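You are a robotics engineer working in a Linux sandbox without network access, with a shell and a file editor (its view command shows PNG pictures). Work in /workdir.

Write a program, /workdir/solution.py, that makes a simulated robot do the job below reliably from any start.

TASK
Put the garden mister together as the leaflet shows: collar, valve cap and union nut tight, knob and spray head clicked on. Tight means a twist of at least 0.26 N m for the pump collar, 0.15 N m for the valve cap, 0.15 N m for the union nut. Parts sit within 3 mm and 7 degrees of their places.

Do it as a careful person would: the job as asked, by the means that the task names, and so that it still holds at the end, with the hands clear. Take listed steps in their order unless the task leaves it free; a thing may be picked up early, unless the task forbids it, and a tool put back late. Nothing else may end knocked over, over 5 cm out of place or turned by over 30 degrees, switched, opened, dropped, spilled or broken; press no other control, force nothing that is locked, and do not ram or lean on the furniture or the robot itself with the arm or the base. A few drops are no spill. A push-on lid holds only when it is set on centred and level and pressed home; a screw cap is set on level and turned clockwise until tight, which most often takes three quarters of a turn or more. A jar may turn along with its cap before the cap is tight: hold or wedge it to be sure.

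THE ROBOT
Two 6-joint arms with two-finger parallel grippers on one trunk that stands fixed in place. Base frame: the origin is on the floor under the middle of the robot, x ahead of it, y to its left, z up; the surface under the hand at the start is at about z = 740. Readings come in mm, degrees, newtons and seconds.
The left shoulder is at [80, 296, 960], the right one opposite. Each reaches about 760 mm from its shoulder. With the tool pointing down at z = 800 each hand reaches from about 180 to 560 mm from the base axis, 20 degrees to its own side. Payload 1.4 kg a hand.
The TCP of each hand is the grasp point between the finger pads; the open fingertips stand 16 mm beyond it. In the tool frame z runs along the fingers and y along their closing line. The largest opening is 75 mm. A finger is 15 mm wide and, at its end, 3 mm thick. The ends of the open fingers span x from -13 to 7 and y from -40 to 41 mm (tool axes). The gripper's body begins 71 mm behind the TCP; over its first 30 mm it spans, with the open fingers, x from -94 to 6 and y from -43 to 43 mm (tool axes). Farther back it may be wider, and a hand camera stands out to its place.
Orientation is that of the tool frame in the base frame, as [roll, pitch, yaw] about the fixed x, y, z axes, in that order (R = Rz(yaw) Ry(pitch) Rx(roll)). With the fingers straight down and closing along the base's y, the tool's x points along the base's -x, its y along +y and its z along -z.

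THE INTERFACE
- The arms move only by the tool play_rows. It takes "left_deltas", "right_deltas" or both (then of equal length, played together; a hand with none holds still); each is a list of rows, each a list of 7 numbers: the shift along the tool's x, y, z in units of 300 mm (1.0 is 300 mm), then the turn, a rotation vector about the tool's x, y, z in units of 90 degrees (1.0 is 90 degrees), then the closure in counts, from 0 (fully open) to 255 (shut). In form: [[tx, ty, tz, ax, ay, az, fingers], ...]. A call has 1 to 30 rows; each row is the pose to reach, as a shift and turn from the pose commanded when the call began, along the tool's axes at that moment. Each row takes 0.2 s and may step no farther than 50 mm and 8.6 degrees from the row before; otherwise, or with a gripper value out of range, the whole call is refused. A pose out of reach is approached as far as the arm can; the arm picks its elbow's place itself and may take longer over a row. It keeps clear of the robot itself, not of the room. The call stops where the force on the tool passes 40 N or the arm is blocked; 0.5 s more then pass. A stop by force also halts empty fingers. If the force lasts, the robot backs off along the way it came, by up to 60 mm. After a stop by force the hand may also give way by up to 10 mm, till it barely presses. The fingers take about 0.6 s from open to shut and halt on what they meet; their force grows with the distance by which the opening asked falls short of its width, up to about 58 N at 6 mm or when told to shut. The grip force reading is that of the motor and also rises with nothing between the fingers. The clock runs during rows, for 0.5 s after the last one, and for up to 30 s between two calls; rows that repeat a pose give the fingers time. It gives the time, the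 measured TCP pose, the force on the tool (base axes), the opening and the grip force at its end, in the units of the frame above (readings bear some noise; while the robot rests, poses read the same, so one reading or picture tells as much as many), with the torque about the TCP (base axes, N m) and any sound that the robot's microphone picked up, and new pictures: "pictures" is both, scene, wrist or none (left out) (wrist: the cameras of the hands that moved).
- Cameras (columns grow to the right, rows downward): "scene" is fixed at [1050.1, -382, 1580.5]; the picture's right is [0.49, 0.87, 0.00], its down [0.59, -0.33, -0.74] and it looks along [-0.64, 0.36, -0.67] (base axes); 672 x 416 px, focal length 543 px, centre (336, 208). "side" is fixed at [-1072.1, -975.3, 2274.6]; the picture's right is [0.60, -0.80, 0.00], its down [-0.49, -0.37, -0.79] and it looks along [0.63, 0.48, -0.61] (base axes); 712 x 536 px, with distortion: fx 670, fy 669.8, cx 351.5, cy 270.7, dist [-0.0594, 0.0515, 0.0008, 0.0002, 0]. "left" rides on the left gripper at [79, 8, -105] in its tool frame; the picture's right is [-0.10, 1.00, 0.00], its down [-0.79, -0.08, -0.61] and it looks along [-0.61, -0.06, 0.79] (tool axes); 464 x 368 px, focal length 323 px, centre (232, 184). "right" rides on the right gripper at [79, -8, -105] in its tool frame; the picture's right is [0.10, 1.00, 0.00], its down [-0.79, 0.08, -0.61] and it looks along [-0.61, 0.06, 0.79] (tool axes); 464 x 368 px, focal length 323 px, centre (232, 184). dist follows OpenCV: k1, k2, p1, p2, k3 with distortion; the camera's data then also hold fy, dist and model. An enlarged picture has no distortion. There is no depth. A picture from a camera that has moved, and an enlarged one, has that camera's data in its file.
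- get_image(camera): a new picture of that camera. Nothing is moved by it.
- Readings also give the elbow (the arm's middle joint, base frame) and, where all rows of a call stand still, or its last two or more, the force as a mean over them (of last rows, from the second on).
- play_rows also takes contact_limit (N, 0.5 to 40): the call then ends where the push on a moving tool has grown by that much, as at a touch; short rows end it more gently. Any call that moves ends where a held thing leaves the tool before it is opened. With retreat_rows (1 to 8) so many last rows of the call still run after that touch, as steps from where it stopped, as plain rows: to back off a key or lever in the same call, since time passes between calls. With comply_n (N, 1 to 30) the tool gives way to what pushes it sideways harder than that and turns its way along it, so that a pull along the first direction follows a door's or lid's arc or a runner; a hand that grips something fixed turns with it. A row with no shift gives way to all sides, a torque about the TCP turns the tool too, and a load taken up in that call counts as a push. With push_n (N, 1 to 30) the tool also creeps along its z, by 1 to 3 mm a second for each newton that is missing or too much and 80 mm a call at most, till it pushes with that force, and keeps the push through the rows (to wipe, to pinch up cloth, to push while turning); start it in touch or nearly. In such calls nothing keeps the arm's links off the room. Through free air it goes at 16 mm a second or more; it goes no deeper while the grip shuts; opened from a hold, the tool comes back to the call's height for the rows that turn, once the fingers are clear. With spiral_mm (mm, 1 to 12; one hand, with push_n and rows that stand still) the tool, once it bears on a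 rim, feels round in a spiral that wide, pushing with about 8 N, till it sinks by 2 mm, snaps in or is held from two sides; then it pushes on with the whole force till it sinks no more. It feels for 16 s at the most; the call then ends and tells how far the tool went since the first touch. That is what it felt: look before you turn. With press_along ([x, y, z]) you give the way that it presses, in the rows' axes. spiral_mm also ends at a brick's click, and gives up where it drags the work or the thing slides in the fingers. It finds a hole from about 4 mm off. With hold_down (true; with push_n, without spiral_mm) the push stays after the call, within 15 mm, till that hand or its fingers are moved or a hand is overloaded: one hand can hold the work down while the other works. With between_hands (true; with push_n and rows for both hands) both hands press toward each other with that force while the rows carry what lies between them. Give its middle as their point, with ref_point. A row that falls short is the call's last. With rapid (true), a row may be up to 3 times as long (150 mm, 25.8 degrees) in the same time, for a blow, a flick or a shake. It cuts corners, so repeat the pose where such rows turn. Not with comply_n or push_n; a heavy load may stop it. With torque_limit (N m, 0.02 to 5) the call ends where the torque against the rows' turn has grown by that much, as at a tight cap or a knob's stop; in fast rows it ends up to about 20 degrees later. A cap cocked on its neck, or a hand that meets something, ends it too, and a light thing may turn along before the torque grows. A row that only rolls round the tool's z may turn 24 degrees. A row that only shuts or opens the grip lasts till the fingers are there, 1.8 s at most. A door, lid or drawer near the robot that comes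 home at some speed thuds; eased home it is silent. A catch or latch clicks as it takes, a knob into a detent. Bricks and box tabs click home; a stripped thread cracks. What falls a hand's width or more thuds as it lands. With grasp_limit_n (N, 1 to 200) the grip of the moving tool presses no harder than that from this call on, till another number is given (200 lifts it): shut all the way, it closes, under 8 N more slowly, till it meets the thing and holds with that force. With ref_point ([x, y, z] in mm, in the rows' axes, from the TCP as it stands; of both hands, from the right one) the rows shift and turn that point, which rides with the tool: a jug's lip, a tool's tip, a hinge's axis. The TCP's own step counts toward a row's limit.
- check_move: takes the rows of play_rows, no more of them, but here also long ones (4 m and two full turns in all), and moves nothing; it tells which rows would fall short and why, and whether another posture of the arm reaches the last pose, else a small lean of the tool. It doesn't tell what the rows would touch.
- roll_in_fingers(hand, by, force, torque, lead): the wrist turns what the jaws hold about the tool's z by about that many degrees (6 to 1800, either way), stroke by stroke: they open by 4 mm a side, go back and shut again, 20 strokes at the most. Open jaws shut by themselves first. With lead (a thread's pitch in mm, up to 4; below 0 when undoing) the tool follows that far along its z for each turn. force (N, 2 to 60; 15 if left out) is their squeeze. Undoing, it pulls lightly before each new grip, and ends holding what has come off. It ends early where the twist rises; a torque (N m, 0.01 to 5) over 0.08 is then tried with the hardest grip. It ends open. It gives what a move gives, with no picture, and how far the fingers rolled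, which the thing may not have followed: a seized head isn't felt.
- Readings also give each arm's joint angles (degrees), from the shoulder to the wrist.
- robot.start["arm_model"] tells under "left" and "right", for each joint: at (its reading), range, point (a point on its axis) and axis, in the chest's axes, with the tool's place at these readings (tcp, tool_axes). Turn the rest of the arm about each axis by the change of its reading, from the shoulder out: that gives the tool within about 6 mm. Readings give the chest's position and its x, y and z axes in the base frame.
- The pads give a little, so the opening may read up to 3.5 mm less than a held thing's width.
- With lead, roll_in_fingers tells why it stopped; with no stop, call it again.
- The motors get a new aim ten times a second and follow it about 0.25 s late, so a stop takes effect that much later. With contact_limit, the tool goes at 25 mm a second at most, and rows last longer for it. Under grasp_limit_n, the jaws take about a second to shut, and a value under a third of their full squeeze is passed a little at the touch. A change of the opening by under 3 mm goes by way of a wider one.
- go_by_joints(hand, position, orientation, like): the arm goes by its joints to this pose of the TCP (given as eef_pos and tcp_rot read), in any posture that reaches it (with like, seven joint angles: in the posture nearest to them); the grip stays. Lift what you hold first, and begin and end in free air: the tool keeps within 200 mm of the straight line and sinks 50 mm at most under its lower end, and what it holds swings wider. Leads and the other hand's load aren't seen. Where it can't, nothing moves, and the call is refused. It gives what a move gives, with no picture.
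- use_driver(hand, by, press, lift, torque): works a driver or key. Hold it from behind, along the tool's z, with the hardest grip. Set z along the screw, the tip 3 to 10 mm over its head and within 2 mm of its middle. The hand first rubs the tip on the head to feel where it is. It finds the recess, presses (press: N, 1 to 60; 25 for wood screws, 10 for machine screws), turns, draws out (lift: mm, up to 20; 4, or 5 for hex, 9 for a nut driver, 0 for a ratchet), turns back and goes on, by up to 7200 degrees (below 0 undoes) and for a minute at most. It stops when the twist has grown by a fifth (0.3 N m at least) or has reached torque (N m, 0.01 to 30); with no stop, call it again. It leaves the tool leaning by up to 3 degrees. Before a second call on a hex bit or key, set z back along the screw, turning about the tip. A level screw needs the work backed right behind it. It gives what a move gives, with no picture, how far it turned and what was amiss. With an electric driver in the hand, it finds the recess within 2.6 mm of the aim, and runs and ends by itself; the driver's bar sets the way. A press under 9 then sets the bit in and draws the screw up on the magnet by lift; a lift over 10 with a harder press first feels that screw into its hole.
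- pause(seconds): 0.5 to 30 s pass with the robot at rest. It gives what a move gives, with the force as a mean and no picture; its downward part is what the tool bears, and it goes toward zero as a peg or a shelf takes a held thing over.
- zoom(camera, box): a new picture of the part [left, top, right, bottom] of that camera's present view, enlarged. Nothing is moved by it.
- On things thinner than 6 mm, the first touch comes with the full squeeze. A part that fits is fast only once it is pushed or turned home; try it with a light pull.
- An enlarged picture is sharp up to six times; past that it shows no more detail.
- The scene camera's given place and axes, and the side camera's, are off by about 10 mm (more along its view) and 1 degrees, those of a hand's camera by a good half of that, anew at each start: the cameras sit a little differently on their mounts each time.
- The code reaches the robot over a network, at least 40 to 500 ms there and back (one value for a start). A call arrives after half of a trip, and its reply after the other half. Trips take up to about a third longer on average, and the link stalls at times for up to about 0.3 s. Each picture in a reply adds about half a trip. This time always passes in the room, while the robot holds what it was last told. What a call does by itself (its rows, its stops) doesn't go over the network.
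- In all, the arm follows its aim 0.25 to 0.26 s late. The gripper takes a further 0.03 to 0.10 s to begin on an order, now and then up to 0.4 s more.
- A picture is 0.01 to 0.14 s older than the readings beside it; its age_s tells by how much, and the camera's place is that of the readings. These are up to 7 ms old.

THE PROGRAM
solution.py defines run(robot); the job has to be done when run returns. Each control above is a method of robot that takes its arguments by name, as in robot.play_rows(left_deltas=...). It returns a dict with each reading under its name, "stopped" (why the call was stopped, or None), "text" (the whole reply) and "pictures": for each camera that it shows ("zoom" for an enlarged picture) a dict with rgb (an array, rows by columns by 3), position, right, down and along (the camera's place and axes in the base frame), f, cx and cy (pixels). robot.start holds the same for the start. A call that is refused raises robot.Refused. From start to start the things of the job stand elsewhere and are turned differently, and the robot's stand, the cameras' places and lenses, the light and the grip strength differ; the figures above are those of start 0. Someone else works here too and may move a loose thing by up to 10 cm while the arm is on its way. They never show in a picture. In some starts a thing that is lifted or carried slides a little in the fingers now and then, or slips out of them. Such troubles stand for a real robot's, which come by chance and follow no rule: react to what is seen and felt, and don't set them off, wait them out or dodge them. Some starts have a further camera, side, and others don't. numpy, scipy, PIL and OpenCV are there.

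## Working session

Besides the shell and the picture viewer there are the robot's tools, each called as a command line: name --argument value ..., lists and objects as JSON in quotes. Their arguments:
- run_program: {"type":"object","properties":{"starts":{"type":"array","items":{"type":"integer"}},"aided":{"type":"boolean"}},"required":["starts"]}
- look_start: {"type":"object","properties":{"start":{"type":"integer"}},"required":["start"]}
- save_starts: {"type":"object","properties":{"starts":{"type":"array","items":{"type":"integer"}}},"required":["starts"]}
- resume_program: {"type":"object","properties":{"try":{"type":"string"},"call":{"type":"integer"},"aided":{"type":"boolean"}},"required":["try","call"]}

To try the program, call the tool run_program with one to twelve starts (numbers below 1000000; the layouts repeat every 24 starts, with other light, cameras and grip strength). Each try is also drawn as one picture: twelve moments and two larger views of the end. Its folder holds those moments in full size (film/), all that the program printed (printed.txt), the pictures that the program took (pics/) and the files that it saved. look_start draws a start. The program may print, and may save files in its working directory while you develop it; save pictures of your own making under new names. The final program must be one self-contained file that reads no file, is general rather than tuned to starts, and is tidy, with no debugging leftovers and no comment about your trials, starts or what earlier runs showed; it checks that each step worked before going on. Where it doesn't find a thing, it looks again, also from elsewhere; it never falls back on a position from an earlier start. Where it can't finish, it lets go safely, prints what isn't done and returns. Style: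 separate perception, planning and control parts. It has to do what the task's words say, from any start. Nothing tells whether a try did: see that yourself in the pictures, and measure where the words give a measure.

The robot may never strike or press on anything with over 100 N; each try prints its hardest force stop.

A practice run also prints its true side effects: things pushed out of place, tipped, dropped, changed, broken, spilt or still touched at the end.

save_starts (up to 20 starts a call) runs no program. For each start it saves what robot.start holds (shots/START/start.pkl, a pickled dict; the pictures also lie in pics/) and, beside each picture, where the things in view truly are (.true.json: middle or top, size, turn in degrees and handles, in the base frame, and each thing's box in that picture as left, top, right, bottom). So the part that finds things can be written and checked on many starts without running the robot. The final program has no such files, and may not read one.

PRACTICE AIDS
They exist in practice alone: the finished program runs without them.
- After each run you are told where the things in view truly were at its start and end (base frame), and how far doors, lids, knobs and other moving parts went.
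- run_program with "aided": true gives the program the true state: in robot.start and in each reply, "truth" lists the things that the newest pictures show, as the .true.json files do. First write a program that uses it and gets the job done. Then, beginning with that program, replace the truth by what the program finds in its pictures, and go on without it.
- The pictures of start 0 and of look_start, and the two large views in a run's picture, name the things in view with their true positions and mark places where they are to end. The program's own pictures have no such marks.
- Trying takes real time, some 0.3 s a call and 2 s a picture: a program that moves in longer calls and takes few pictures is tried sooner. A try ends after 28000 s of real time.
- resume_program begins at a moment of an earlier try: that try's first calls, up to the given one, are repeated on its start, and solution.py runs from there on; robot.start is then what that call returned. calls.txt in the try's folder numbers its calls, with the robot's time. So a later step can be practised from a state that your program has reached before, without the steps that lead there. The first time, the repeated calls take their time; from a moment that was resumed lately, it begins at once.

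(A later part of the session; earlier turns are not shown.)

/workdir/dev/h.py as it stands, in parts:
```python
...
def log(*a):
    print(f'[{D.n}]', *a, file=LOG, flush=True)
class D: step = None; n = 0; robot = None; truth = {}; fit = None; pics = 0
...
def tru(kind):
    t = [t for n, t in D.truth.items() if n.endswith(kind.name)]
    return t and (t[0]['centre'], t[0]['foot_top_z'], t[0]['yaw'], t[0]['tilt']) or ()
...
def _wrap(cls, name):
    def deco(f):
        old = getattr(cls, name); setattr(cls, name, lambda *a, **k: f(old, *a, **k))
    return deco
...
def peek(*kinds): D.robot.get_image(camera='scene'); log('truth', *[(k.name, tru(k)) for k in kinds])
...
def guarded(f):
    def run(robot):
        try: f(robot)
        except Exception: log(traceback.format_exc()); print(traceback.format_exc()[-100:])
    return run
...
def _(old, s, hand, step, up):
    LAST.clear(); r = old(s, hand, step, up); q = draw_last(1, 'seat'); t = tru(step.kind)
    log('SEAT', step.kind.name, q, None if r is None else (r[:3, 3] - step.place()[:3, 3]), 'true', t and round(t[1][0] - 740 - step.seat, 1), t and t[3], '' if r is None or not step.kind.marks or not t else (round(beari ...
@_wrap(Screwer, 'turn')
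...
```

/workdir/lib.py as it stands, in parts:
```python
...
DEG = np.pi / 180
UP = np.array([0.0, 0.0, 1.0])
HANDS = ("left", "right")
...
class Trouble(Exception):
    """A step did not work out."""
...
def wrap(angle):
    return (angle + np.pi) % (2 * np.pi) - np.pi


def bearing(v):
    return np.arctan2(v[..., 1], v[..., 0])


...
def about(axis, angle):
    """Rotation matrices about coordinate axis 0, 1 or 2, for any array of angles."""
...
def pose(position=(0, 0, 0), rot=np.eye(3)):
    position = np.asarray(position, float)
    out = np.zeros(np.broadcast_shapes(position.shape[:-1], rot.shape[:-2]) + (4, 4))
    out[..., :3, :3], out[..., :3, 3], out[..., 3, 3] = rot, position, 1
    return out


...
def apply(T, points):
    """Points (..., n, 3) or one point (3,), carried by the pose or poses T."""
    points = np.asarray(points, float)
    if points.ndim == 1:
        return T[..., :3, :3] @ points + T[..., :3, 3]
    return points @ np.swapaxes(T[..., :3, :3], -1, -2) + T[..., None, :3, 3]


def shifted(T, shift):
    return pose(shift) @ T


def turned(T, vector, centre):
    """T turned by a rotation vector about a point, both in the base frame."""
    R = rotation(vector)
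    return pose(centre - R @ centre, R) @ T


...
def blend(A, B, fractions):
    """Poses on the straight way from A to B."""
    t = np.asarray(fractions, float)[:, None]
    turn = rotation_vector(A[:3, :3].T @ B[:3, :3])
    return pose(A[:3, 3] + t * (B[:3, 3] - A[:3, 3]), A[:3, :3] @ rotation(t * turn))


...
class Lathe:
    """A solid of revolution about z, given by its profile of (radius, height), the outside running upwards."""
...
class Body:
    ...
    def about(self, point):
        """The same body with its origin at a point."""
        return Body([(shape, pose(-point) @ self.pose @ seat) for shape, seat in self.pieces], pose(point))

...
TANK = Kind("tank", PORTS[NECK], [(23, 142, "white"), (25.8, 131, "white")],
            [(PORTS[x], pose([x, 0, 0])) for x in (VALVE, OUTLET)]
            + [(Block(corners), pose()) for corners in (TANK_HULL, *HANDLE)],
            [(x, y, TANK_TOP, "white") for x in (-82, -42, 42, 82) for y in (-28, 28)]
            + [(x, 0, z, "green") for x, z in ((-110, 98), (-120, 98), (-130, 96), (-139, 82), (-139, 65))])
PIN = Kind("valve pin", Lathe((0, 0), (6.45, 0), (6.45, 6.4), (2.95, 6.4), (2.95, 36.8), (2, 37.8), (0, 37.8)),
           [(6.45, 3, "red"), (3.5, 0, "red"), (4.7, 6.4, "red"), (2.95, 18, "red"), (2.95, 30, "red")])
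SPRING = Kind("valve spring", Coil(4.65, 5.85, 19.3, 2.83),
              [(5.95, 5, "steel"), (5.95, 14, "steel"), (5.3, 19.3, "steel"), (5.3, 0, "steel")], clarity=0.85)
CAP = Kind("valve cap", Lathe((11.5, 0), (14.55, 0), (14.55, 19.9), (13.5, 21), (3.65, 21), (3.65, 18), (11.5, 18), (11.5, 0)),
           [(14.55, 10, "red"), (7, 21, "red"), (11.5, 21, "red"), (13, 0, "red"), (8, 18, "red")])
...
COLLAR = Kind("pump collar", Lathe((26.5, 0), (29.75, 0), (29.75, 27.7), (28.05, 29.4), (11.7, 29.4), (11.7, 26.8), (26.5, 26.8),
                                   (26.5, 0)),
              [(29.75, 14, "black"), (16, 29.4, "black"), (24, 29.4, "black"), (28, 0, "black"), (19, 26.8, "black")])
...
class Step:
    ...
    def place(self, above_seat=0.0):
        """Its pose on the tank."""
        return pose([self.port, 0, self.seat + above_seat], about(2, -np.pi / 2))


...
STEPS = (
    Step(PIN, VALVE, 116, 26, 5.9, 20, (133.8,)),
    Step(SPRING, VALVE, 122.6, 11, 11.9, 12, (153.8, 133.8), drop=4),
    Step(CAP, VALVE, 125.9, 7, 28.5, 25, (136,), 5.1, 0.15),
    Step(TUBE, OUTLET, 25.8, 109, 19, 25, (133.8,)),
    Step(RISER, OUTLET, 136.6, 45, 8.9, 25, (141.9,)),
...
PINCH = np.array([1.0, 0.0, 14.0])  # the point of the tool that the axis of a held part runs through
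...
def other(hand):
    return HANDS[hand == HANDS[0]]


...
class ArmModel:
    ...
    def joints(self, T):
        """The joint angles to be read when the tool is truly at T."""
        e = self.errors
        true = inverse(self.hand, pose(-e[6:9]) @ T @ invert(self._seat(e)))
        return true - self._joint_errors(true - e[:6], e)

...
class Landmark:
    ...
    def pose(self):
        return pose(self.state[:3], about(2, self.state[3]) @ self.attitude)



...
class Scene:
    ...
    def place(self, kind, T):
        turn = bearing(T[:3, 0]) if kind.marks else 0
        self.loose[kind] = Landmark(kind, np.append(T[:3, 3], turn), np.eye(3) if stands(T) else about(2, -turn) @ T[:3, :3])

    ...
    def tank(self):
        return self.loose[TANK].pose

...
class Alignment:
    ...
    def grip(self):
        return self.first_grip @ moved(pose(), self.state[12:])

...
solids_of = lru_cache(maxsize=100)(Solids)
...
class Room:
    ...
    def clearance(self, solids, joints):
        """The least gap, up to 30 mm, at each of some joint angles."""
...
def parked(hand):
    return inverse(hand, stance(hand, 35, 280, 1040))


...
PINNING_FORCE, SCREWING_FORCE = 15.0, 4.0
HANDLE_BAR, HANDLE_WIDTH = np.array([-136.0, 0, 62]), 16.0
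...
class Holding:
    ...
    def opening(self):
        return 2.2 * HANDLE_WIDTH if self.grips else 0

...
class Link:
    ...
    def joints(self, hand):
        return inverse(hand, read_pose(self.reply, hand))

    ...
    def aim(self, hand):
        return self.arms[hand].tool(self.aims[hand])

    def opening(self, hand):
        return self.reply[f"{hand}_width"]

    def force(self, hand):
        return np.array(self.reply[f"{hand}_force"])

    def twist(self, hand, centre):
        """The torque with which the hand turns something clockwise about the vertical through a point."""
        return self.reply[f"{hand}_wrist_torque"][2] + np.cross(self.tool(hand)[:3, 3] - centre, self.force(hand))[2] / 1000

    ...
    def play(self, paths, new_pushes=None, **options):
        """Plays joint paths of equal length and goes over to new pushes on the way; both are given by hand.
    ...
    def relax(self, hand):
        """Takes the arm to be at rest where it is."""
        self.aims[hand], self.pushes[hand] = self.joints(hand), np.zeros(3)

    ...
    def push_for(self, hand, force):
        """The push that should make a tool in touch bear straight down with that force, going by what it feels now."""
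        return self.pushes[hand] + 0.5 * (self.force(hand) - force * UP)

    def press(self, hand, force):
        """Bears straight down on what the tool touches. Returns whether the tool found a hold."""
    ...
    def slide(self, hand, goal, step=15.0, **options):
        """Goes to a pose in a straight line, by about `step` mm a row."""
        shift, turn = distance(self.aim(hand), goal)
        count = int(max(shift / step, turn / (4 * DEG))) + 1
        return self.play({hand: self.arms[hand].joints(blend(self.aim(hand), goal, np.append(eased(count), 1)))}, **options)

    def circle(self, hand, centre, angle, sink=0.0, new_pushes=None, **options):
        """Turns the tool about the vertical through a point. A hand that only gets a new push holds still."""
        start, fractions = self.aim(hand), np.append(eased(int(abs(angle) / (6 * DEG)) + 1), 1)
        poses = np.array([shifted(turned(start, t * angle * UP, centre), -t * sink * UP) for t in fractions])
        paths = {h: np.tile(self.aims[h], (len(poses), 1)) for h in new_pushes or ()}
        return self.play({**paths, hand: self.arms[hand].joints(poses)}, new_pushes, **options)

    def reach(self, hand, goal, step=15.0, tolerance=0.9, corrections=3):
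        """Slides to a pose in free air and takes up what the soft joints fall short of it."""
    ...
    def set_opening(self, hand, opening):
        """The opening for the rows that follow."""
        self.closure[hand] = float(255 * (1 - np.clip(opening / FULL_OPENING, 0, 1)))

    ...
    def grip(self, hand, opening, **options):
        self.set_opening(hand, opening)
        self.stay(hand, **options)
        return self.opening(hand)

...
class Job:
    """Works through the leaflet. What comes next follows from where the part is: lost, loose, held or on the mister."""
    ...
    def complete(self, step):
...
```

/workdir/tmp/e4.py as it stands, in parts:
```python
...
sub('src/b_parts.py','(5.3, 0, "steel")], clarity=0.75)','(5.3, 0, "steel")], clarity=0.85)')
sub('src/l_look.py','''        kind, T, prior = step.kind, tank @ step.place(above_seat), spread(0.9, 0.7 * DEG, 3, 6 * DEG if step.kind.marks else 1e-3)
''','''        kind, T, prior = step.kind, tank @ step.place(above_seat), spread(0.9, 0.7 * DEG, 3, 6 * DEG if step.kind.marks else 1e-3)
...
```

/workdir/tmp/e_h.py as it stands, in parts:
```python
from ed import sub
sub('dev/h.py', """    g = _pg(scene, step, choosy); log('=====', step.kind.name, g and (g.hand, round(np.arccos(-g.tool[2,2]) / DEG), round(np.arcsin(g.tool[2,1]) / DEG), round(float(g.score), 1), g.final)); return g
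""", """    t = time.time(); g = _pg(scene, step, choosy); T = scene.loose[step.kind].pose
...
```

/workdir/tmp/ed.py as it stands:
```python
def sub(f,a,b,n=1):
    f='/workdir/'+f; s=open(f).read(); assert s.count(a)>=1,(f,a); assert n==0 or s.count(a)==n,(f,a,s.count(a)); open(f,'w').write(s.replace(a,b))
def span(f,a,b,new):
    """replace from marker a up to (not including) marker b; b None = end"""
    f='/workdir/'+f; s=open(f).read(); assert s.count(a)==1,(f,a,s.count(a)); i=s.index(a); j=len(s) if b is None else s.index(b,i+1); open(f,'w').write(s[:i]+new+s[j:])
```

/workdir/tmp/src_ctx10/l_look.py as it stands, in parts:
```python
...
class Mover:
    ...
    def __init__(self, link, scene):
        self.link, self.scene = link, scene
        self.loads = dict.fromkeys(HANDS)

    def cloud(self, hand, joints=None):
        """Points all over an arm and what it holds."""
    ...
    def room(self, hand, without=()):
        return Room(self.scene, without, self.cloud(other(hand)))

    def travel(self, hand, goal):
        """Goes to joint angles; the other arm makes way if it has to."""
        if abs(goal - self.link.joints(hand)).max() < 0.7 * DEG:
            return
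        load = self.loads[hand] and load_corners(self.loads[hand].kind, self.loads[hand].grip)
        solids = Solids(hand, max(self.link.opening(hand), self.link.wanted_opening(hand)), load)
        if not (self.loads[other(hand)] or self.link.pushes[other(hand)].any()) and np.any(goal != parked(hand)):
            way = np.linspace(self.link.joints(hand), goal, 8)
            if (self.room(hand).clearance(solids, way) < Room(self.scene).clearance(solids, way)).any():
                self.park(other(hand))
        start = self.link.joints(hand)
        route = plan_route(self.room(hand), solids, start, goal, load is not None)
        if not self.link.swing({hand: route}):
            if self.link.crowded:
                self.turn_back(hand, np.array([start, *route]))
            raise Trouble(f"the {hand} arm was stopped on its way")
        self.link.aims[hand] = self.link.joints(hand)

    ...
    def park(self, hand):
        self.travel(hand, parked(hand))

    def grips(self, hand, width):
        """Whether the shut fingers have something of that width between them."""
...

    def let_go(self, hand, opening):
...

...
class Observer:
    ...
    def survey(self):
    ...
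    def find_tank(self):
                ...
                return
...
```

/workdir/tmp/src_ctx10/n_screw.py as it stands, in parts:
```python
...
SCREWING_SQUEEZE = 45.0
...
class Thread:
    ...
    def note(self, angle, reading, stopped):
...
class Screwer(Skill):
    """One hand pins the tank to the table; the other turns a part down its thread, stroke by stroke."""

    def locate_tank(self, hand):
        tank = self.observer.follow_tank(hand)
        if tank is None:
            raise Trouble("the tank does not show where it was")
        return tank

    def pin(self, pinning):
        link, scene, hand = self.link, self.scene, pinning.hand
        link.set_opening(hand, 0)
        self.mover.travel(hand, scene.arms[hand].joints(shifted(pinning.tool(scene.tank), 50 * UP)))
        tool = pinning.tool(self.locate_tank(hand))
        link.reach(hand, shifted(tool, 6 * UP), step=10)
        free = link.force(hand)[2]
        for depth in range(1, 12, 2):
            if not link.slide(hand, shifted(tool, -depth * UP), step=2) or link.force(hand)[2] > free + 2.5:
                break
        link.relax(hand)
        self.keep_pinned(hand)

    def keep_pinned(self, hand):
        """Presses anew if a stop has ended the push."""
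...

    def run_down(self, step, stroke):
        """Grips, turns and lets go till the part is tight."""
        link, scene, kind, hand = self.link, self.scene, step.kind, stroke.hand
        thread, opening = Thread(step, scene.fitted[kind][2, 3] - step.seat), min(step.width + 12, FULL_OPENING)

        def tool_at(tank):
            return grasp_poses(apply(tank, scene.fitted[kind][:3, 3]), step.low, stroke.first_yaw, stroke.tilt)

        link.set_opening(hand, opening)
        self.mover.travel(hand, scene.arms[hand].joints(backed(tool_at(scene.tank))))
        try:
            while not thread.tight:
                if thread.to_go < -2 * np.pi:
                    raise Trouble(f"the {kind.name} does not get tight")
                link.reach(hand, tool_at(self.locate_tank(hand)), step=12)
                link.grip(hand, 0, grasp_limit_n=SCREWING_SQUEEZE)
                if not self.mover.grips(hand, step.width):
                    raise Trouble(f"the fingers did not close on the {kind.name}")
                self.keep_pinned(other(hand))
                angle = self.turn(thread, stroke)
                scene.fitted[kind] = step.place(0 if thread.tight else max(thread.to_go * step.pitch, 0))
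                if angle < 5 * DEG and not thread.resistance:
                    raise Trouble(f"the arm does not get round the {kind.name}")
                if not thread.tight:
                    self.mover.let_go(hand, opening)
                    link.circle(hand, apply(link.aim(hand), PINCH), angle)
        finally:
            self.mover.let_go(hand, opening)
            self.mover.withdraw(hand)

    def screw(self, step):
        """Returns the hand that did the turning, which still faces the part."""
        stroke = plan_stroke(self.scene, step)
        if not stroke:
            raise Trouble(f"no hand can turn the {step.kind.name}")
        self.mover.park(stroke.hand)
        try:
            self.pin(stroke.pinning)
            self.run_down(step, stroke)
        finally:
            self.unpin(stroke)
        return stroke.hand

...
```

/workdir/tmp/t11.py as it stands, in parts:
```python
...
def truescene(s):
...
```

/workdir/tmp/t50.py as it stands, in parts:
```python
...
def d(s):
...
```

```bash
cd /workdir/tmp; cat > e13.py <<'EOF'
from ed import sub, span
f='src/n_screw.py'
sub(f, '"""One hand pins the tank to the table; the other turns a part down its thread, stroke by stroke."""', '"""One hand holds the tank; the other turns a part down its thread, stroke by stroke."""')
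span(f, '    def pin(self, pinning):', '    def run_down', '''    def take_hold(self, holding):
        link, hand = self.link, holding.hand
        if holding.grips:
            link.reach(hand, self.scene.tank @ holding.tool, step=7)
            link.grip(hand, 0, grasp_limit_n=SCREWING_SQUEEZE)
        else:
            tool = self.locate_tank(hand) @ holding.tool
            link.reach(hand, shifted(tool, 6 * UP), step=10)
            free = link.force(hand)[2]
            for depth in range(1, 12, 2):
                if not link.slide(hand, shifted(tool, -depth * UP), step=2) or link.force(hand)[2] > free + 2.5:
                    break
        self.keep_hold(holding)

    def keep_hold(self, holding):
        """Checks the hold on the tank. Pinning fingers press anew if a stop has ended their push."""
        link, hand = self.link, holding.hand
        if holding.grips:
            if not self.mover.grips(hand, HANDLE_WIDTH):
                raise Trouble("the fingers do not hold the handle")
        elif link.force(hand)[2] < 0.5 * PINNING_FORCE:
            link.relax(hand)
            if not link.press(hand, PINNING_FORCE):
                raise Trouble("the hand finds no hold on the tank")

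    def give_up_hold(self, stroke, back_to):
        """Pinning fingers may have slid under a rim, so they go outwards first."""
        link, holding, hand = self.link, stroke.holding, stroke.holding.hand
        self.mover.let_go(hand, holding.opening)
        way = self.scene.arms[hand].joints(blend(link.aim(hand), back_to, [0.3, 0.6, 1]))
        if self.mover.room(hand, [TANK]).clearance(solids_of(hand, holding.opening), way).min() < 4:
            self.mover.park(stroke.hand)
        if not holding.grips:
            link.slide(hand, shifted(link.aim(hand), 5 * np.sign(holding.tool[1, 3]) * self.scene.tank[:3, 1] + 3 * UP))
        link.slide(hand, back_to, step=10)

    def turn(self, thread, stroke):
        """Turns the gripped part clockwise through a stroke. Returns how far it turned.

        Once the part resists, the two hands push sideways against each other to keep the tank from turning along.
        """
        link, hand, helper, start = self.link, stroke.hand, stroke.holding.hand, self.link.tool(stroke.hand)
        centre = apply(start, PINCH)
        lever = (apply(link.tool(helper), PINCH) - centre) * [1, 1, 0]
        done, brace = 0.0, np.zeros(3)
        while (left := stroke.first_yaw - stroke.last_yaw - done) > 2 * DEG and not thread.tight:
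            self.keep_hold(stroke.holding)
            angle = min(thread.next_turn, left)
            more = 900 * thread.resistance * np.cross(UP, lever) / (lever @ lever) - brace
            push = link.pushes[hand] if thread.resistance else link.push_for(hand, SCREWING_FORCE)
            whole = link.circle(hand, centre, -angle, thread.step.pitch * angle, {hand: push - more, helper: link.pushes[helper] + more},
                                torque_limit=0.25 if angle > 11 * DEG else 2.0)
            before, done = done, -wrap(bearing(link.tool(hand)[:3, 1]) - bearing(start[:3, 1]))
            thread.note(done - before, link.twist(hand, centre), bool(link.reply["stopped"]))
            brace = (brace + more) * whole
            if not whole and not link.reply["stopped"]:
                break
        if brace.any():
            link.play({hand: np.linspace(link.aims[hand], link.joints(hand), 4), helper: np.tile(link.aims[helper], (4, 1))},
                      {hand: np.zeros(3), helper: link.pushes[helper] - brace})
        return done

''')
sub(f, "                self.keep_pinned(other(hand))\n", "")
span(f, '        self.mover.park(stroke.hand)\n        try:', None, '''        helper, off_tank = stroke.holding.hand, stroke.holding.way(self.scene.tank)[-1]
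        self.mover.park(stroke.hand)
        self.link.set_opening(helper, stroke.holding.opening)
        self.mover.travel(helper, self.scene.arms[helper].joints(off_tank))
        self.mover.on_tank = helper
        try:
            self.take_hold(stroke.holding)
            self.run_down(step, stroke)
        finally:
            self.mover.on_tank = None
            self.give_up_hold(stroke, off_tank)
        return stroke.hand
''')
sub('src/l_look.py', "        self.loads = dict.fromkeys(HANDS)\n", "        self.loads = dict.fromkeys(HANDS)\n        self.on_tank = None  # the hand that holds the tank\n")
sub('src/l_look.py', "if not (self.loads[other(hand)] or self.link.pushes[other(hand)].any()) and np.any(goal != parked(hand)):", "if not self.loads[other(hand)] and self.on_tank != other(hand) and np.any(goal != parked(hand)):")
sub('dev/h.py', "(round(bearing(r[:3, 0]) / DEG), t[2] - tru(TANK)[2])", "(round(bearing(r[:3, 0]) / DEG), tru(TANK) and t[2] - tru(TANK)[2])")
EOF
python3 e13.py; cd ..; cat >> dev/h.py <<'EOF'
@_wrap(Screwer, 'take_hold')
def _(old, s, h):
    t0 = tru(TANK)[::2]; old(s, h); T = h.tool
    if D.truth: peek()
    log('HOLD', h.hand, f'H{bearing(T[:3,2])/DEG:.0f}' if h.grips else f'P{h.score}', 'w', s.link.opening(h.hand), s.link.force(h.hand), t0, tru(TANK)[::2])
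EOF
cat > dev/x11.py <<'EOF'
# handle grip: the neck stands in for a tight collar, then the first three steps
def run(robot):
    global plan_stroke
    job = Job(robot); job.observer.survey(); scene = job.scene; real = plan_stroke
    def fake(scene, step):
        keep = dict(scene.fitted); scene.fitted.update({s.kind: s.place() for s in STEPS[:6]})
        r = real(scene, step); scene.fitted.clear(); scene.fitted.update(keep); log('STROKE', r.hand, round(r.tilt / DEG), round(r.first_yaw / DEG), round(r.last_yaw / DEG)); return r
    plan_stroke = fake; step = replace(STEPS[10], width=51.6, low=-3.5, twist=0.42, kind=replace(COLLAR, shape=Lathe((0, 0), (1, 0), (1, 1), (0, 1))))
    try:
        job.observer.find_tank(); peek(TANK); scene.fitted[step.kind] = step.place(0.3); job.screwer.screw(step); peek(TANK)
    except Exception: log(traceback.format_exc()[-600:])
    del scene.fitted[step.kind]; plan_stroke = real; job.observer.find_tank()
    for step in STEPS[:3]: job.complete(step)
    peek(PIN, SPRING, CAP, TANK)
run = guarded(run)
EOF
./build.sh dev/h.py dev/x11.py; sed -n '/^class Screwer/,$p' src/n_screw.py | sed -n '/def run_down/,$p'; cd tmp; cat > t52.py <<'EOF'
from t50 import *
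rng=np.random.default_rng(int(sys.argv[1]))
for k in range(14):
    s=int(rng.integers(12)); scene=truescene(s); out=[]
    yaw=rng.uniform(-np.pi,np.pi); scene.place(TANK,pose(scene.tank[:3,3]+[rng.uniform(-20,20),rng.uniform(-20,20),0],about(2,yaw)))
    for st in STEPS:
        del scene.loose[st.kind]; scene.fitted[st.kind]=st.place(st.set_on)
        if st.twist: out.append(st.kind.name.split()[-1]+': '+d(plan_stroke(scene,st)))
        scene.fitted[st.kind]=st.place()
    print(s,scene.tank[:2,3].round(),round(yaw/DEG),' | '.join(out),flush=True)
EOF
export OMP_NUM_THREADS=1; (python3 t52.py 0 > a.txt 2>&1 &  python3 t52.py 1 > b.txt 2>&1; wait); cat a.txt b.txt | grep -v off
```

```text
    def run_down(self, step, stroke):
        """Grips, turns and lets go till the part is tight."""
        link, scene, kind, hand = self.link, self.scene, step.kind, stroke.hand
        thread, opening = Thread(step, scene.fitted[kind][2, 3] - step.seat), min(step.width + 12, FULL_OPENING)

        def tool_at(tank):
            return grasp_poses(apply(tank, scene.fitted[kind][:3, 3]), step.low, stroke.first_yaw, stroke.tilt)

        link.set_opening(hand, opening)
        self.mover.travel(hand, scene.arms[hand].joints(backed(tool_at(scene.tank))))
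        try:
            while not thread.tight:
                if thread.to_go < -2 * np.pi:
                    raise Trouble(f"the {kind.name} does not get tight")
                link.reach(hand, tool_at(self.locate_tank(hand)), step=12)
                link.grip(hand, 0, grasp_limit_n=SCREWING_SQUEEZE)
                if not self.mover.grips(hand, step.width):
                    raise Trouble(f"the fingers did not close on the {kind.name}")
                angle = self.turn(thread, stroke)
                scene.fitted[kind] = step.place(0 if thread.tight else max(thread.to_go * step.pitch, 0))
                if angle < 5 * DEG and not thread.resistance:
                    raise Trouble(f"the arm does not get round the {kind.name}")
                if not thread.tight:
                    self.mover.let_go(hand, opening)
                    link.circle(hand, apply(link.aim(hand), PINCH), angle)
        finally:
            self.mover.let_go(hand, opening)
            self.mover.withdraw(hand)

    def screw(self, step):
        """Returns the hand that did the turning, which still faces the part."""
        stroke = plan_stroke(self.scene, step)
        if not stroke:
            raise Trouble(f"no hand can turn the {step.kind.name}")
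        helper, off_tank = stroke.holding.hand, stroke.holding.way(self.scene.tank)[-1]
        self.mover.park(stroke.hand)
        self.link.set_opening(helper, stroke.holding.opening)
        self.mover.travel(helper, self.scene.arms[helper].joints(off_tank))
        self.mover.on_tank = helper
        try:
            self.take_hold(stroke.holding)
            self.run_down(step, stroke)
        finally:
            self.mover.on_tank = None
            self.give_up_hold(stroke, off_tank)
        return stroke.hand
10 [438.  17.] -83 cap: rt20 sw115 H-5/65 -0.8 | nut: rt35 sw105 H0/65 -1.2 | collar: rt45 sw85 H0/65 -1.7
7 [531.  24.] 113 cap: lt30 sw100 P-0.6/60 -1.6 | nut: rt40 sw95 P-0.6/60 -1.9 | collar: lt45 sw95 H-25/65 -1.7
11 [471.  92.] 16 cap: lt30 sw100 H35/65 -1.2 | nut: lt30 sw120 P-0.6/60 -1.5 | collar: lt15 sw70 H35/65 -1.9
8 [525. -74.] -179 cap: lt35 sw95 P-0.6/50 -1.8 | nut: rt40 sw50 P-0.6/60 -3.2 | collar: lt60 sw80 P-0.6/60 -3.0
9 [541.  27.] -117 cap: rt35 sw110 P-0.6/55 -1.6 | nut: lt40 sw95 P-0.6/60 -1.9 | collar: rt50 sw100 H35/60 -1.7
8 [508. -75.] -72 cap: rt30 sw105 H-10/65 -1.0 | nut: rt35 sw105 H0/65 -1.1 | collar: rt50 sw70 H-5/65 -2.2
0 [470. 178.] 61 cap: lt15 sw115 H-10/65 -0.6 | nut: lt30 sw110 H-10/65 -1.0 | collar: lt5 sw100 H-10/65 -1.1
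1 [598. -11.] -42 cap: rt55 sw80 H-5/60 -2.4 | nut: lt40 sw95 P-0.6/60 -2.0 | collar: rt60 sw40 H10/65 -4.0
4 [482.  63.] 54 cap: lt30 sw105 H10/60 -1.0 | nut: lt30 sw95 H5/60 -1.3 | collar: lt45 sw65 H10/60 -2.6
8 [520. -55.] -131 cap: rt25 sw110 P-0.6/50 -1.5 | nut: lt45 sw90 P-0.6/60 -2.2 | collar: rt55 sw80 P-6.0/60 -8.2
4 [490.  85.] -5 cap: rt45 sw60 P-0.6/60 -3.0 | nut: lt30 sw120 P-0.6/60 -1.5 | collar: rt60 sw30 P-0.6/60 -6.0
3 [489.  64.] -51 cap: rt40 sw90 H-10/60 -1.4 | nut: lt30 sw120 P-0.6/60 -1.5 | collar: lt20 sw70 H40/60 -1.6
8 [507. -40.] -58 cap: rt35 sw105 H-10/65 -1.1 | nut: rt35 sw105 H0/65 -1.2 | collar: rt50 sw70 H-10/65 -2.5
7 [520.   3.] -98 cap: rt30 sw105 H0/45 -1.0 | nut: lt35 sw100 P-0.6/60 -1.7 | collar: rt50 sw90 H5/60 -1.7
5 [534.   6.] 162 cap: lt30 sw105 P-0.6/60 -1.6 | nut: rt45 sw65 P-0.6/60 -2.7 | collar: lt55 sw75 P-0.6/60 -2.9
6 [559.  44.] -68 cap: rt45 sw90 H5/60 -1.7 | nut: lt35 sw105 P-0.6/60 -1.7 | collar: rt55 sw65 H5/60 -2.5
3 [467.  81.] 18 cap: lt30 sw105 H30/60 -1.1 | nut: lt25 sw110 H35/65 -1.5 | collar: lt15 sw80 H35/65 -1.8
4 [468.  79.] 14 cap: lt35 sw105 H40/65 -1.2 | nut: lt30 sw120 P-0.6/55 -1.5 | collar: lt20 sw60 H40/65 -2.1
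1 [563. -34.] -17 cap: rt45 sw60 H-10/65 -2.4 | nut: rt30 sw75 H-10/65 -1.6 | collar: rt60 sw25 H-10/65 -6.0
3 [477.  81.] -107 cap: rt30 sw105 H10/50 -1.0 | nut: lt30 sw120 P-0.6/60 -1.5 | collar: rt45 sw100 H10/50 -1.5
0 [483. 192.] -5 cap: lt25 sw60 P-1.0/60 -2.8 | nut: lt30 sw120 P-0.6/60 -1.5 | collar: lt5 sw20 P-6.0/60 -12.1
3 [488.  62.] 81 cap: lt20 sw115 H-10/65 -0.7 | nut: lt35 sw115 H0/65 -1.1 | collar: lt45 sw75 H5/65 -1.9
8 [512. -71.] 169 cap: lt35 sw110 P-0.6/35 -1.6 | nut: rt40 sw65 P-0.6/60 -2.5 | collar: lt55 sw80 P-0.6/60 -2.7
1 [589. -26.] 44 cap: lt55 sw80 H10/65 -2.5 | nut: rt35 sw100 P-1.0/60 -2.1 | collar: lt60 sw50 H10/65 -3.7
9 [528.  24.] -166 cap: lt35 sw120 P-0.6/60 -1.6 | nut: lt40 sw65 P-1.0/60 -3.0 | collar: lt60 sw65 P-0.6/60 -3.3
11 [460.  94.] -158 cap: rt30 sw115 P-0.6/25 -1.5 | nut: lt35 sw70 P-0.6/60 -2.3 | collar: lt60 sw70 P-0.6/55 -3.3
2 [544. -58.] -86 cap: rt30 sw110 H10/65 -1.0 | nut: rt40 sw80 H10/65 -1.5 | collar: rt50 sw75 H-5/65 -1.9
7 [525.   6.] 4 cap: lt45 sw65 H30/65 -2.4 | nut: lt35 sw105 P-0.6/55 -1.7 | collar: rt30 sw45 H30/65 -3.4
```

run_program --starts '[0,2,5,7]' --aided true

```text
start 0: the program ran to its end; ended at 718 s after 367 calls; force stops 0; side effects: none; picture: runs/038_start0/film.png
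truly, at the start (base frame, mm): garden mister tank middle [437.0, 165.0, 811.0], turned 14.0 degrees; neck seal middle [398.0, 380.0, 748.0], turned -152.0 degrees; pump barrel middle [611.0, 451.0, 794.0], turned -40.0 degrees; pump plunger middle [537.0, 342.0, 811.0], turned -30.0 degrees; guide bush middle [649.0, 89.0, 752.0], turned -76.0 degrees; valve pin middle [339.0, -218.0, 763.0], turned -21.0 degrees; valve spring middle [337.0, -287.0, 754.0], turned -162.0 degrees; dip tube middle [575.0, -157.0, 802.0], turned -88.0 degrees; riser pipe middle [519.0, -6.0, 777.0], turned -99.0 degrees; pump collar middle [368.0, 455.0, 759.0], turned -85.0 degrees; pump knob middle [404.0, 289.0, 759.0], turned -97.0 degrees; valve cap middle [364.0, 27.0, 751.0], turned -81.0 degrees; union nut middle [506.0, -314.0, 757.0], turned 148.0 degrees; spray head middle [460.0, -218.0, 759.0], turned 119.0 degrees; parts tray middle [477.0, 408.0, 746.0], turned -85.0 degrees; parts tray middle [478.0, -231.0, 757.0], turned -88.0 degrees
truly, at the end (base frame, mm): garden mister tank middle [441.0, 160.0, 811.0], turned 11.0 degrees; neck seal middle [398.0, 380.0, 748.0], turned -152.0 degrees; pump barrel middle [611.0, 451.0, 794.0], turned -40.0 degrees; pump plunger middle [537.0, 342.0, 811.0], turned -30.0 degrees; guide bush middle [649.0, 89.0, 752.0], turned -76.0 degrees; valve pin middle [532.0, 178.0, 875.0], turned 5.0 degrees; valve spring middle [532.0, 178.0, 873.0], turned 142.0 degrees; dip tube middle [575.0, -157.0, 802.0], turned -88.0 degrees; riser pipe middle [519.0, -6.0, 777.0], turned -99.0 degrees; pump collar middle [368.0, 455.0, 759.0], turned -85.0 degrees; pump knob middle [404.0, 289.0, 759.0], turned -97.0 degrees; valve cap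 middle [533.0, 178.0, 876.0], turned 97.0 degrees; union nut middle [506.0, -314.0, 757.0], turned 148.0 degrees; spray head middle [460.0, -218.0, 759.0], turned 119.0 degrees; parts tray middle [477.0, 408.0, 746.0], turned -85.0 degrees; garden mister leaflet middle [821.0, 75.0, 873.0], turned -100.0 degrees

start 2: the program ran to its end; ended at 508 s after 325 calls; force stops 0; side effects: none; picture: runs/038_start2/film.png
truly, at the start (base frame, mm): garden mister tank middle [518.0, -31.0, 811.0], turned -85.0 degrees; neck seal middle [551.0, 233.0, 748.0], turned 152.0 degrees; pump barrel middle [433.0, 473.0, 790.0], turned -135.0 degrees; pump plunger middle [391.0, 303.0, 811.0], turned 125.0 degrees; guide bush middle [336.0, -40.0, 752.0], turned -175.0 degrees; valve pin middle [358.0, -111.0, 759.0], turned -105.0 degrees; valve spring middle [385.0, -36.0, 750.0], turned 85.0 degrees; dip tube middle [585.0, -270.0, 802.0], turned -90.0 degrees; riser pipe middle [472.0, -188.0, 777.0], turned 29.0 degrees; pump collar middle [353.0, 61.0, 755.0], turned 77.0 degrees; pump knob middle [306.0, 327.0, 755.0], turned 17.0 degrees; valve cap middle [679.0, -488.0, 751.0], turned 5.0 degrees; union nut middle [482.0, -420.0, 757.0], turned 58.0 degrees; spray head middle [537.0, -416.0, 759.0], turned -157.0 degrees; parts tray middle [485.0, -340.0, 757.0], turned -90.0 degrees; parts tray middle [485.0, 290.0, 746.0], turned -90.0 degrees
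truly, at the end (base frame, mm): garden mister tank middle [507.0, -31.0, 811.0], turned -90.0 degrees; neck seal middle [551.0, 233.0, 748.0], turned 152.0 degrees; pump barrel middle [433.0, 473.0, 790.0], turned -135.0 degrees; pump plunger middle [391.0, 303.0, 811.0], turned 125.0 degrees; guide bush middle [336.0, -40.0, 752.0], turned -175.0 degrees; valve pin middle [508.0, -125.0, 875.0], turned -122.0 degrees; valve spring middle [508.0, -125.0, 873.0], turned -22.0 degrees; dip tube middle [585.0, -270.0, 802.0], turned -90.0 degrees; riser pipe middle [472.0, -188.0, 777.0], turned 29.0 degrees; pump collar middle [353.0, 61.0, 755.0], turned 77.0 degrees; pump knob middle [306.0, 327.0, 755.0], turned 17.0 degrees; valve cap middle [508.0, -125.0, 876.0], turned -170.0 degrees; union nut middle [482.0, -420.0, 757.0], turned 58.0 degrees; spray head middle [537.0, -416.0, 759.0], turned -157.0 degrees; parts tray middle [485.0, 290.0, 746.0], turned -90.0 degrees; parts tray middle [485.0, -340.0, 757.0], turned -90.0 degrees

start 5: the program ran to its end; ended at 572 s after 334 calls; force stops 0; side effects: none; picture: runs/038_start5/film.png
truly, at the start (base frame, mm): garden mister tank middle [552.0, -38.0, 811.0], turned 74.0 degrees; neck seal middle [337.0, 277.0, 748.0], turned -16.0 degrees; pump barrel middle [615.0, 220.0, 794.0], turned -152.0 degrees; pump plunger middle [456.0, 299.0, 811.0], turned 176.0 degrees; guide bush middle [394.0, 22.0, 752.0], turned -152.0 degrees; valve pin middle [643.0, -506.0, 759.0], turned -40.0 degrees; valve spring middle [291.0, -270.0, 750.0], turned -66.0 degrees; dip tube middle [585.0, -270.0, 802.0], turned -90.0 degrees; riser pipe middle [469.0, -223.0, 781.0], turned -166.0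 degrees; pump collar middle [515.0, 393.0, 759.0], turned 64.0 degrees; pump knob middle [461.0, 188.0, 759.0], turned -16.0 degrees; valve cap middle [378.0, -52.0, 751.0], turned -44.0 degrees; union nut middle [548.0, -324.0, 757.0], turned 173.0 degrees; spray head middle [406.0, -397.0, 759.0], turned 117.0 degrees; parts tray middle [485.0, -340.0, 757.0], turned -90.0 degrees; parts tray middle [473.0, 297.0, 746.0], turned -90.0 degrees
truly, at the end (base frame, mm): garden mister tank middle [551.0, -34.0, 811.0], turned 71.0 degrees; neck seal middle [337.0, 277.0, 748.0], turned -16.0 degrees; pump barrel middle [615.0, 220.0, 794.0], turned -152.0 degrees; pump plunger middle [456.0, 299.0, 811.0], turned 176.0 degrees; guide bush middle [394.0, 22.0, 752.0], turned -152.0 degrees; valve pin middle [581.0, 56.0, 875.0], turned 17.0 degrees; valve spring middle [581.0, 56.0, 873.0], turned -64.0 degrees; dip tube middle [585.0, -270.0, 802.0], turned -90.0 degrees; riser pipe middle [469.0, -223.0, 781.0], turned -166.0 degrees; pump collar middle [515.0, 393.0, 759.0], turned 64.0 degrees; pump knob middle [461.0, 188.0, 759.0], turned -16.0 degrees; valve cap middle [581.0, 56.0, 876.0], turned 152.0 degrees; union nut middle [548.0, -324.0, 757.0], turned 173.0 degrees; spray head middle [406.0, -397.0, 759.0], turned 117.0 degrees; parts tray middle [485.0, -340.0, 757.0], turned -90.0 degrees; garden mister leaflet middle [788.0, 74.0, 873.0], turned -82.0 degrees

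start 7: the program ran to its end; ended at 868 s after 544 calls; force stops 0; side effects: none; picture: runs/038_start7/film.png
truly, at the start (base frame, mm): garden mister tank middle [532.0, 22.0, 811.0], turned -172.0 degrees; neck seal middle [329.0, 62.0, 744.0], turned -148.0 degrees; pump barrel middle [587.0, 220.0, 790.0], turned 3.0 degrees; pump plunger middle [299.0, 196.0, 808.0], turned -19.0 degrees; guide bush middle [492.0, 504.0, 756.0], turned -39.0 degrees; valve pin middle [374.0, -330.0, 763.0], turned -33.0 degrees; valve spring middle [439.0, -417.0, 750.0], turned 93.0 degrees; dip tube middle [574.0, -152.0, 802.0], turned -88.0 degrees; riser pipe middle [305.0, -15.0, 777.0], turned 80.0 degrees; pump collar middle [366.0, 427.0, 759.0], turned -111.0 degrees; pump knob middle [570.0, 523.0, 759.0], turned 13.0 degrees; valve cap middle [561.0, -251.0, 755.0], turned 95.0 degrees; union nut middle [539.0, -325.0, 757.0], turned -168.0 degrees; spray head middle [448.0, -324.0, 759.0], turned 116.0 degrees; parts tray middle [482.0, 405.0, 746.0], turned -88.0 degrees; parts tray middle [476.0, -226.0, 757.0], turned -88.0 degrees
truly, at the end (base frame, mm): garden mister tank middle [490.0, 13.0, 811.0], turned 22.0 degrees; neck seal middle [329.0, 62.0, 744.0], turned -148.0 degrees; pump barrel middle [587.0, 220.0, 790.0], turned 3.0 degrees; pump plunger middle [299.0, 196.0, 808.0], turned -19.0 degrees; guide bush middle [492.0, 504.0, 756.0], turned -39.0 degrees; valve pin middle [578.0, 48.0, 875.0], turned -56.0 degrees; valve spring middle [578.0, 48.0, 873.0], turned 118.0 degrees; dip tube middle [579.0, -151.0, 802.0], turned -88.0 degrees; riser pipe middle [305.0, -15.0, 777.0], turned 80.0 degrees; pump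 collar middle [366.0, 427.0, 759.0], turned -111.0 degrees; pump knob middle [570.0, 523.0, 759.0], turned 13.0 degrees; valve cap middle [578.0, 48.0, 876.0], turned -77.0 degrees; union nut middle [543.0, -324.0, 757.0], turned -169.0 degrees; spray head middle [453.0, -323.0, 759.0], turned 116.0 degrees; parts tray middle [481.0, -225.0, 757.0], turned -88.0 degrees; garden mister leaflet middle [805.0, 84.0, 873.0], turned -91.0 degrees
```

```bash
cd /workdir; for s in 0 2 5 7; do echo "--- $s"; grep -E "STROKE|HOLD|turned|TROUBLE|truth|DONE|!!|Error" runs/038_start$s/log.txt | cut -c1-210 | head -32; done
```

```text
--- 0
[53] truth ('tank', ([437.0, 165.0, 811.0], [740.0, 882.0], 14.0, 0))
[53] STROKE left 5 70 -50
[61] truth
[61] HOLD right H40 w 17.6 [ 1.   0.3 -0.4] ([437.0, 165.0, 811.0], 14.0) ([438.0, 165.0, 811.0], 14.0)
[73]  turned 13 to go 23 [0.47, 0.25, 0.58, 0.71] idle 0.05 pin [1.5 1.8 0.4]
[78] truth ('tank', ([439.0, 162.0, 811.0], [740.0, 882.0], 13.0, 0))
[126] DONE valve pin 103s clock 265.8 tank ([439.0, 162.0, 811.0], 13.0) 
[143]   !! stopped in row 5 (right hand): the force on the tool changed by as much as was asked; the commanded pose now lies on the row's line, as far along as the tool got []
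[212] DONE valve spring 147s clock 410.1 tank ([439.0, 162.0, 811.0], 13.0) 
[255] truth
[255] HOLD right H40 w 17.6 [-0.1 -0.5  0.4] ([438.0, 162.0, 811.0], 13.0) ([438.0, 162.0, 811.0], 12.0)
[264]  turned 115 to go 800 [-0.01, 0.01] idle 0.05 pin [-0.2  0.5 -0.4]
[275]  turned 115 to go 684 [-0.02, -0.01] idle 0.05 pin [0.4 0.  1.6]
[286]  turned 115 to go 569 [-0.02, 0.0] idle 0.05 pin [-0.3 -1.  -0.3]
[297]  turned 114 to go 455 [-0.02, 0.01] idle 0.05 pin [-1.1 -0.7  1.2]
[308]  turned 114 to go 340 [0.0, -0.01] idle 0.05 pin [ 0.3 -0.9  0. ]
[317]  turned 115 to go 226 [0.01, -0.02] idle 0.05 pin [-0.8 -1.1  1.7]
[328]  turned 115 to go 110 [-0.01, 0.0] idle 0.05 pin [-0.3 -1.2  0.7]
[346]  turned 114 to go -3 [-0.04, -0.01, -0.01, -0.05, -0.04, -0.05, -0.04, 0.04, -0.01, 0.0, 0.13] idle 0.05 pin [-0.7 -0.7  0.5]
[360]  turned 8 to go -11 [0.09, 0.16, 0.16, 0.27] idle 0.05 pin [-1.2 -1.6  0.1]
[366] DONE valve cap 404s clock 715.6 tank ([441.0, 160.0, 811.0], 11.0) 
[367] truth ('valve pin', ([532.0, 178.0, 875.0], [856.0, 894.0], 5.0, 0)) ('valve spring', ([532.0, 178.0, 873.0], [863.0, 883.0], 142.0, 0)) ('valve cap', ([533.0, 178.0, 876.0], [866.0, 887.0], 97.0, 0)) ('t
--- 2
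[54] truth ('tank', ([518.0, -31.0, 811.0], [740.0, 882.0], -85.0, 0))
[54] STROKE right 45 95 35
[61] truth
[61] HOLD left H5 w 17.6 [ 0.5 -0.3 -0.7] ([518.0, -31.0, 811.0], -85.0) ([518.0, -31.0, 811.0], -85.0)
[71]  turned 9 to go 26 [0.79, 1.05] idle 0.05 pin [ 2.4  1.5 -0.4]
[78] truth ('tank', ([511.0, -28.0, 811.0], [740.0, 882.0], -90.0, 0))
[116] DONE valve pin 61s clock 205.4 tank ([511.0, -28.0, 811.0], -90.0) 
[166] DONE valve spring 85s clock 265.4 tank ([511.0, -28.0, 811.0], -90.0) 
[209] truth
[209] HOLD left H10 w 17.8 [0.5 0.6 0. ] ([510.0, -29.0, 811.0], -90.0) ([509.0, -29.0, 811.0], -90.0)
[218]  turned 105 to go 810 [-0.02, 0.0] idle 0.05 pin [ 0.6 -1.6 -0.3]
[229]  turned 105 to go 705 [-0.0, 0.04] idle 0.05 pin [-0.2 -0.6  0.1]
[238]  turned 105 to go 600 [0.04, -0.04] idle 0.06 pin [-0.2 -1.2  0.3]
[249]  turned 105 to go 495 [-0.04, -0.04] idle 0.05 pin [-0.3 -0.7  0.5]
[258]  turned 105 to go 390 [-0.03, -0.02] idle 0.05 pin [-1.8 -1.  -1.1]
[269]  turned 105 to go 285 [0.03, -0.0] idle 0.05 pin [-0.5 -0.6  0.3]
[280]  turned 105 to go 179 [-0.01, 0.02] idle 0.05 pin [ 0.6 -1.5  0. ]
[293]  turned 104 to go 75 [-0.02, 0.01, 0.0, -0.02] idle 0.05 pin [-0.4 -0.8  0.6]
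[318]  turned 95 to go -20 [-0.02, -0.02, -0.02, -0.04, 0.01, -0.03, -0.04, 0.18, 0.17, 0.09, 0.11, 0.21, 0.26, 0.24, 0.29] idle 0.05 pin [2.8 0.1 0.4]
[324] DONE valve cap 303s clock 507.7 tank ([507.0, -31.0, 811.0], -90.0) 
[325] truth ('valve pin', ([508.0, -125.0, 875.0], [856.0, 894.0], -122.0, 0)) ('valve spring', ([508.0, -125.0, 873.0], [863.0, 883.0], -22.0, 0)) ('valve cap', ([508.0, -125.0, 876.0], [866.0, 887.0], -170.0,
--- 5
[56] truth ('tank', ([552.0, -38.0, 811.0], [740.0, 882.0], 74.0, 0))
[56] STROKE left 45 -55 -85
[62] truth
[62] HOLD right H5 w 17.4 [-0.9 -0.7  0.4] ([552.0, -38.0, 811.0], 74.0) ([552.0, -37.0, 811.0], 73.0)
[72]  turned 9 to go 26 [0.58, 0.77] idle 0.05 pin [-2.8 -0.6 -0.2]
[78] truth ('tank', ([553.0, -37.0, 811.0], [740.0, 882.0], 73.0, 0))
[120] DONE valve pin 87s clock 230.4 tank ([553.0, -37.0, 811.0], 73.0) 
[171] DONE valve spring 88s clock 302.5 tank ([553.0, -36.0, 811.0], 73.0) 
[211] truth
[211] HOLD right H-10 w 17.6 [0.7 0.3 0.4] ([553.0, -36.0, 811.0], 73.0) ([552.0, -35.0, 811.0], 71.0)
[220]  turned 100 to go 815 [0.01, -0.01] idle 0.05 pin [-0.6  0.2  1.7]
[231]  turned 100 to go 715 [-0.01, -0.05] idle 0.05 pin [-0.8 -0.1  0.3]
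[242]  turned 100 to go 615 [-0.03, -0.01] idle 0.05 pin [ 0.1 -0.1 -0.1]
[253]  turned 100 to go 515 [0.0, 0.02] idle 0.05 pin [-2.1  0.  -0.1]
[261]  turned 100 to go 414 [-0.01, -0.03] idle 0.05 pin [-0.2 -0.4 -0.3]
[272]  turned 100 to go 314 [-0.02, 0.03] idle 0.05 pin [-0.4 -0.1  0.4]
[283]  turned 100 to go 214 [-0.03, -0.0] idle 0.05 pin [ 0.1  2.  -0.2]
[294]  turned 100 to go 114 [0.0, 0.04] idle 0.05 pin [-0.5  0.5  0.5]
[311]  turned 100 to go 14 [0.02, -0.01, 0.01, -0.06, 0.0, -0.01, -0.04, 0.02, -0.04, -0.02] idle 0.05 pin [ 0.4 -0.2 -0.4]
[325]  turned 23 to go -9 [0.03, 0.13, 0.14, 0.31] idle 0.05 pin [-2.   0.   0.1]
[333] DONE valve cap 366s clock 569.6 tank ([551.0, -34.0, 811.0], 71.0) 
[334] truth ('valve pin', ([581.0, 56.0, 875.0], [856.0, 894.0], 17.0, 0)) ('valve spring', ([581.0, 56.0, 873.0], [863.0, 883.0], -64.0, 0)) ('valve cap', ([581.0, 56.0, 876.0], [866.0, 887.0], 152.0, 0)) ('ta
--- 7
[56] truth ('tank', ([532.0, 22.0, 811.0], [740.0, 882.0], -172.0, 0))
[56] STROKE left 55 -10 -30
[65] truth
[65] HOLD right P-0.6 w 0.0 [-4.3 -0.5 25. ] ([532.0, 22.0, 811.0], -172.0) ([532.0, 22.0, 811.0], -172.0)
[74]  turned 18 to go 17 [0.05, 0.06] idle 0.05 pin [-3.2 -0.4 26.2]
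[87]  turned 19 to go -2 [0.04, 0.01] idle 0.05 pin [-3.5 -1.  24.6]
[97]  turned 18 to go -20 [0.03, 0.05] idle 0.05 pin [-3.  -0.6 25.1]
[109]  turned 19 to go -39 [0.05, 0.02] idle 0.05 pin [-2.9 -1.7 25.3]
[122]  turned 19 to go -58 [0.04, -0.03] idle 0.05 pin [-3.1 -0.6 24.1]
[133]  turned 19 to go -77 [0.04, 0.01] idle 0.05 pin [-3.3 -0.1 25. ]
[142]  turned 19 to go -96 [0.01, 0.07] idle 0.05 pin [-2.2 -0.7 25.1]
[155]  turned 19 to go -115 [0.05, 0.08] idle 0.05 pin [-2.7 -0.7 24.5]
[168]  turned 19 to go -135 [-0.0, 0.09, 0.03, 0.07] idle 0.05 pin [-4.3 -1.5 24.3]
[174] TROUBLE the tank does not show where it was None
[284] DONE valve pin 84s clock 458.9 tank ([491.0, 12.0, 811.0], 21.0) 
[339] DONE valve spring 62s clock 538.1 tank ([491.0, 12.0, 811.0], 21.0) 
[393] truth
[393] HOLD right H10 w 17.6 [-0.2 -0.2 -0.2] ([491.0, 12.0, 811.0], 21.0) ([491.0, 13.0, 811.0], 21.0)
[401]  turned 80 to go 835 [-0.1, 0.05] idle 0.06 pin [-0.4  0.   0.8]
[412]  turned 80 to go 755 [-0.0, -0.0] idle 0.05 pin [0.3 0.9 0.1]
[423]  turned 80 to go 675 [-0.01, -0.02] idle 0.05 pin [-0.7 -0.3  0. ]
[433]  turned 80 to go 595 [-0.04, -0.05] idle 0.05 pin [-0.1 -0.2  0.2]
[444]  turned 81 to go 515 [-0.03, -0.04] idle 0.05 pin [-2.   0.5 -0.5]
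[455]  turned 80 to go 435 [0.02, 0.04] idle 0.05 pin [-0.1 -0.5 -0.6]
[466]  turned 80 to go 355 [0.04, -0.02] idle 0.05 pin [0.5 0.7 0.7]
[477]  turned 80 to go 274 [0.0, -0.04] idle 0.05 pin [-0.2 -0.1  0.6]
[488]  turned 80 to go 194 [0.02, -0.02] idle 0.05 pin [-2.4 -0.6  0.1]
[499]  turned 80 to go 114 [0.02, -0.03] idle 0.06 pin [0.1 0.1 0.3]
[516]  turned 80 to go 34 [-0.03, 0.02, -0.06, 0.01, 0.04, 0.0, 0.01, 0.0] idle 0.06 pin [-0.3  0.5 -0.1]
[535]  turned 58 to go -23 [-0.03, 0.01, 0.04, 0.15, 0.15, 0.14, 0.07, 0.21, 0.3] idle 0.06 pin [-1.5 -0.5  0.5]
[543] DONE valve cap 507s clock 865.6 tank ([490.0, 13.0, 811.0], 22.0) 
[544] truth ('valve pin', ([578.0, 48.0, 875.0], [856.0, 894.0], -56.0, 0)) ('valve spring', ([578.0, 48.0, 873.0], [863.0, 883.0], 118.0, 0)) ('valve cap', ([578.0, 48.0, 876.0], [866.0, 887.0], -77.0, 0)) ('t
```

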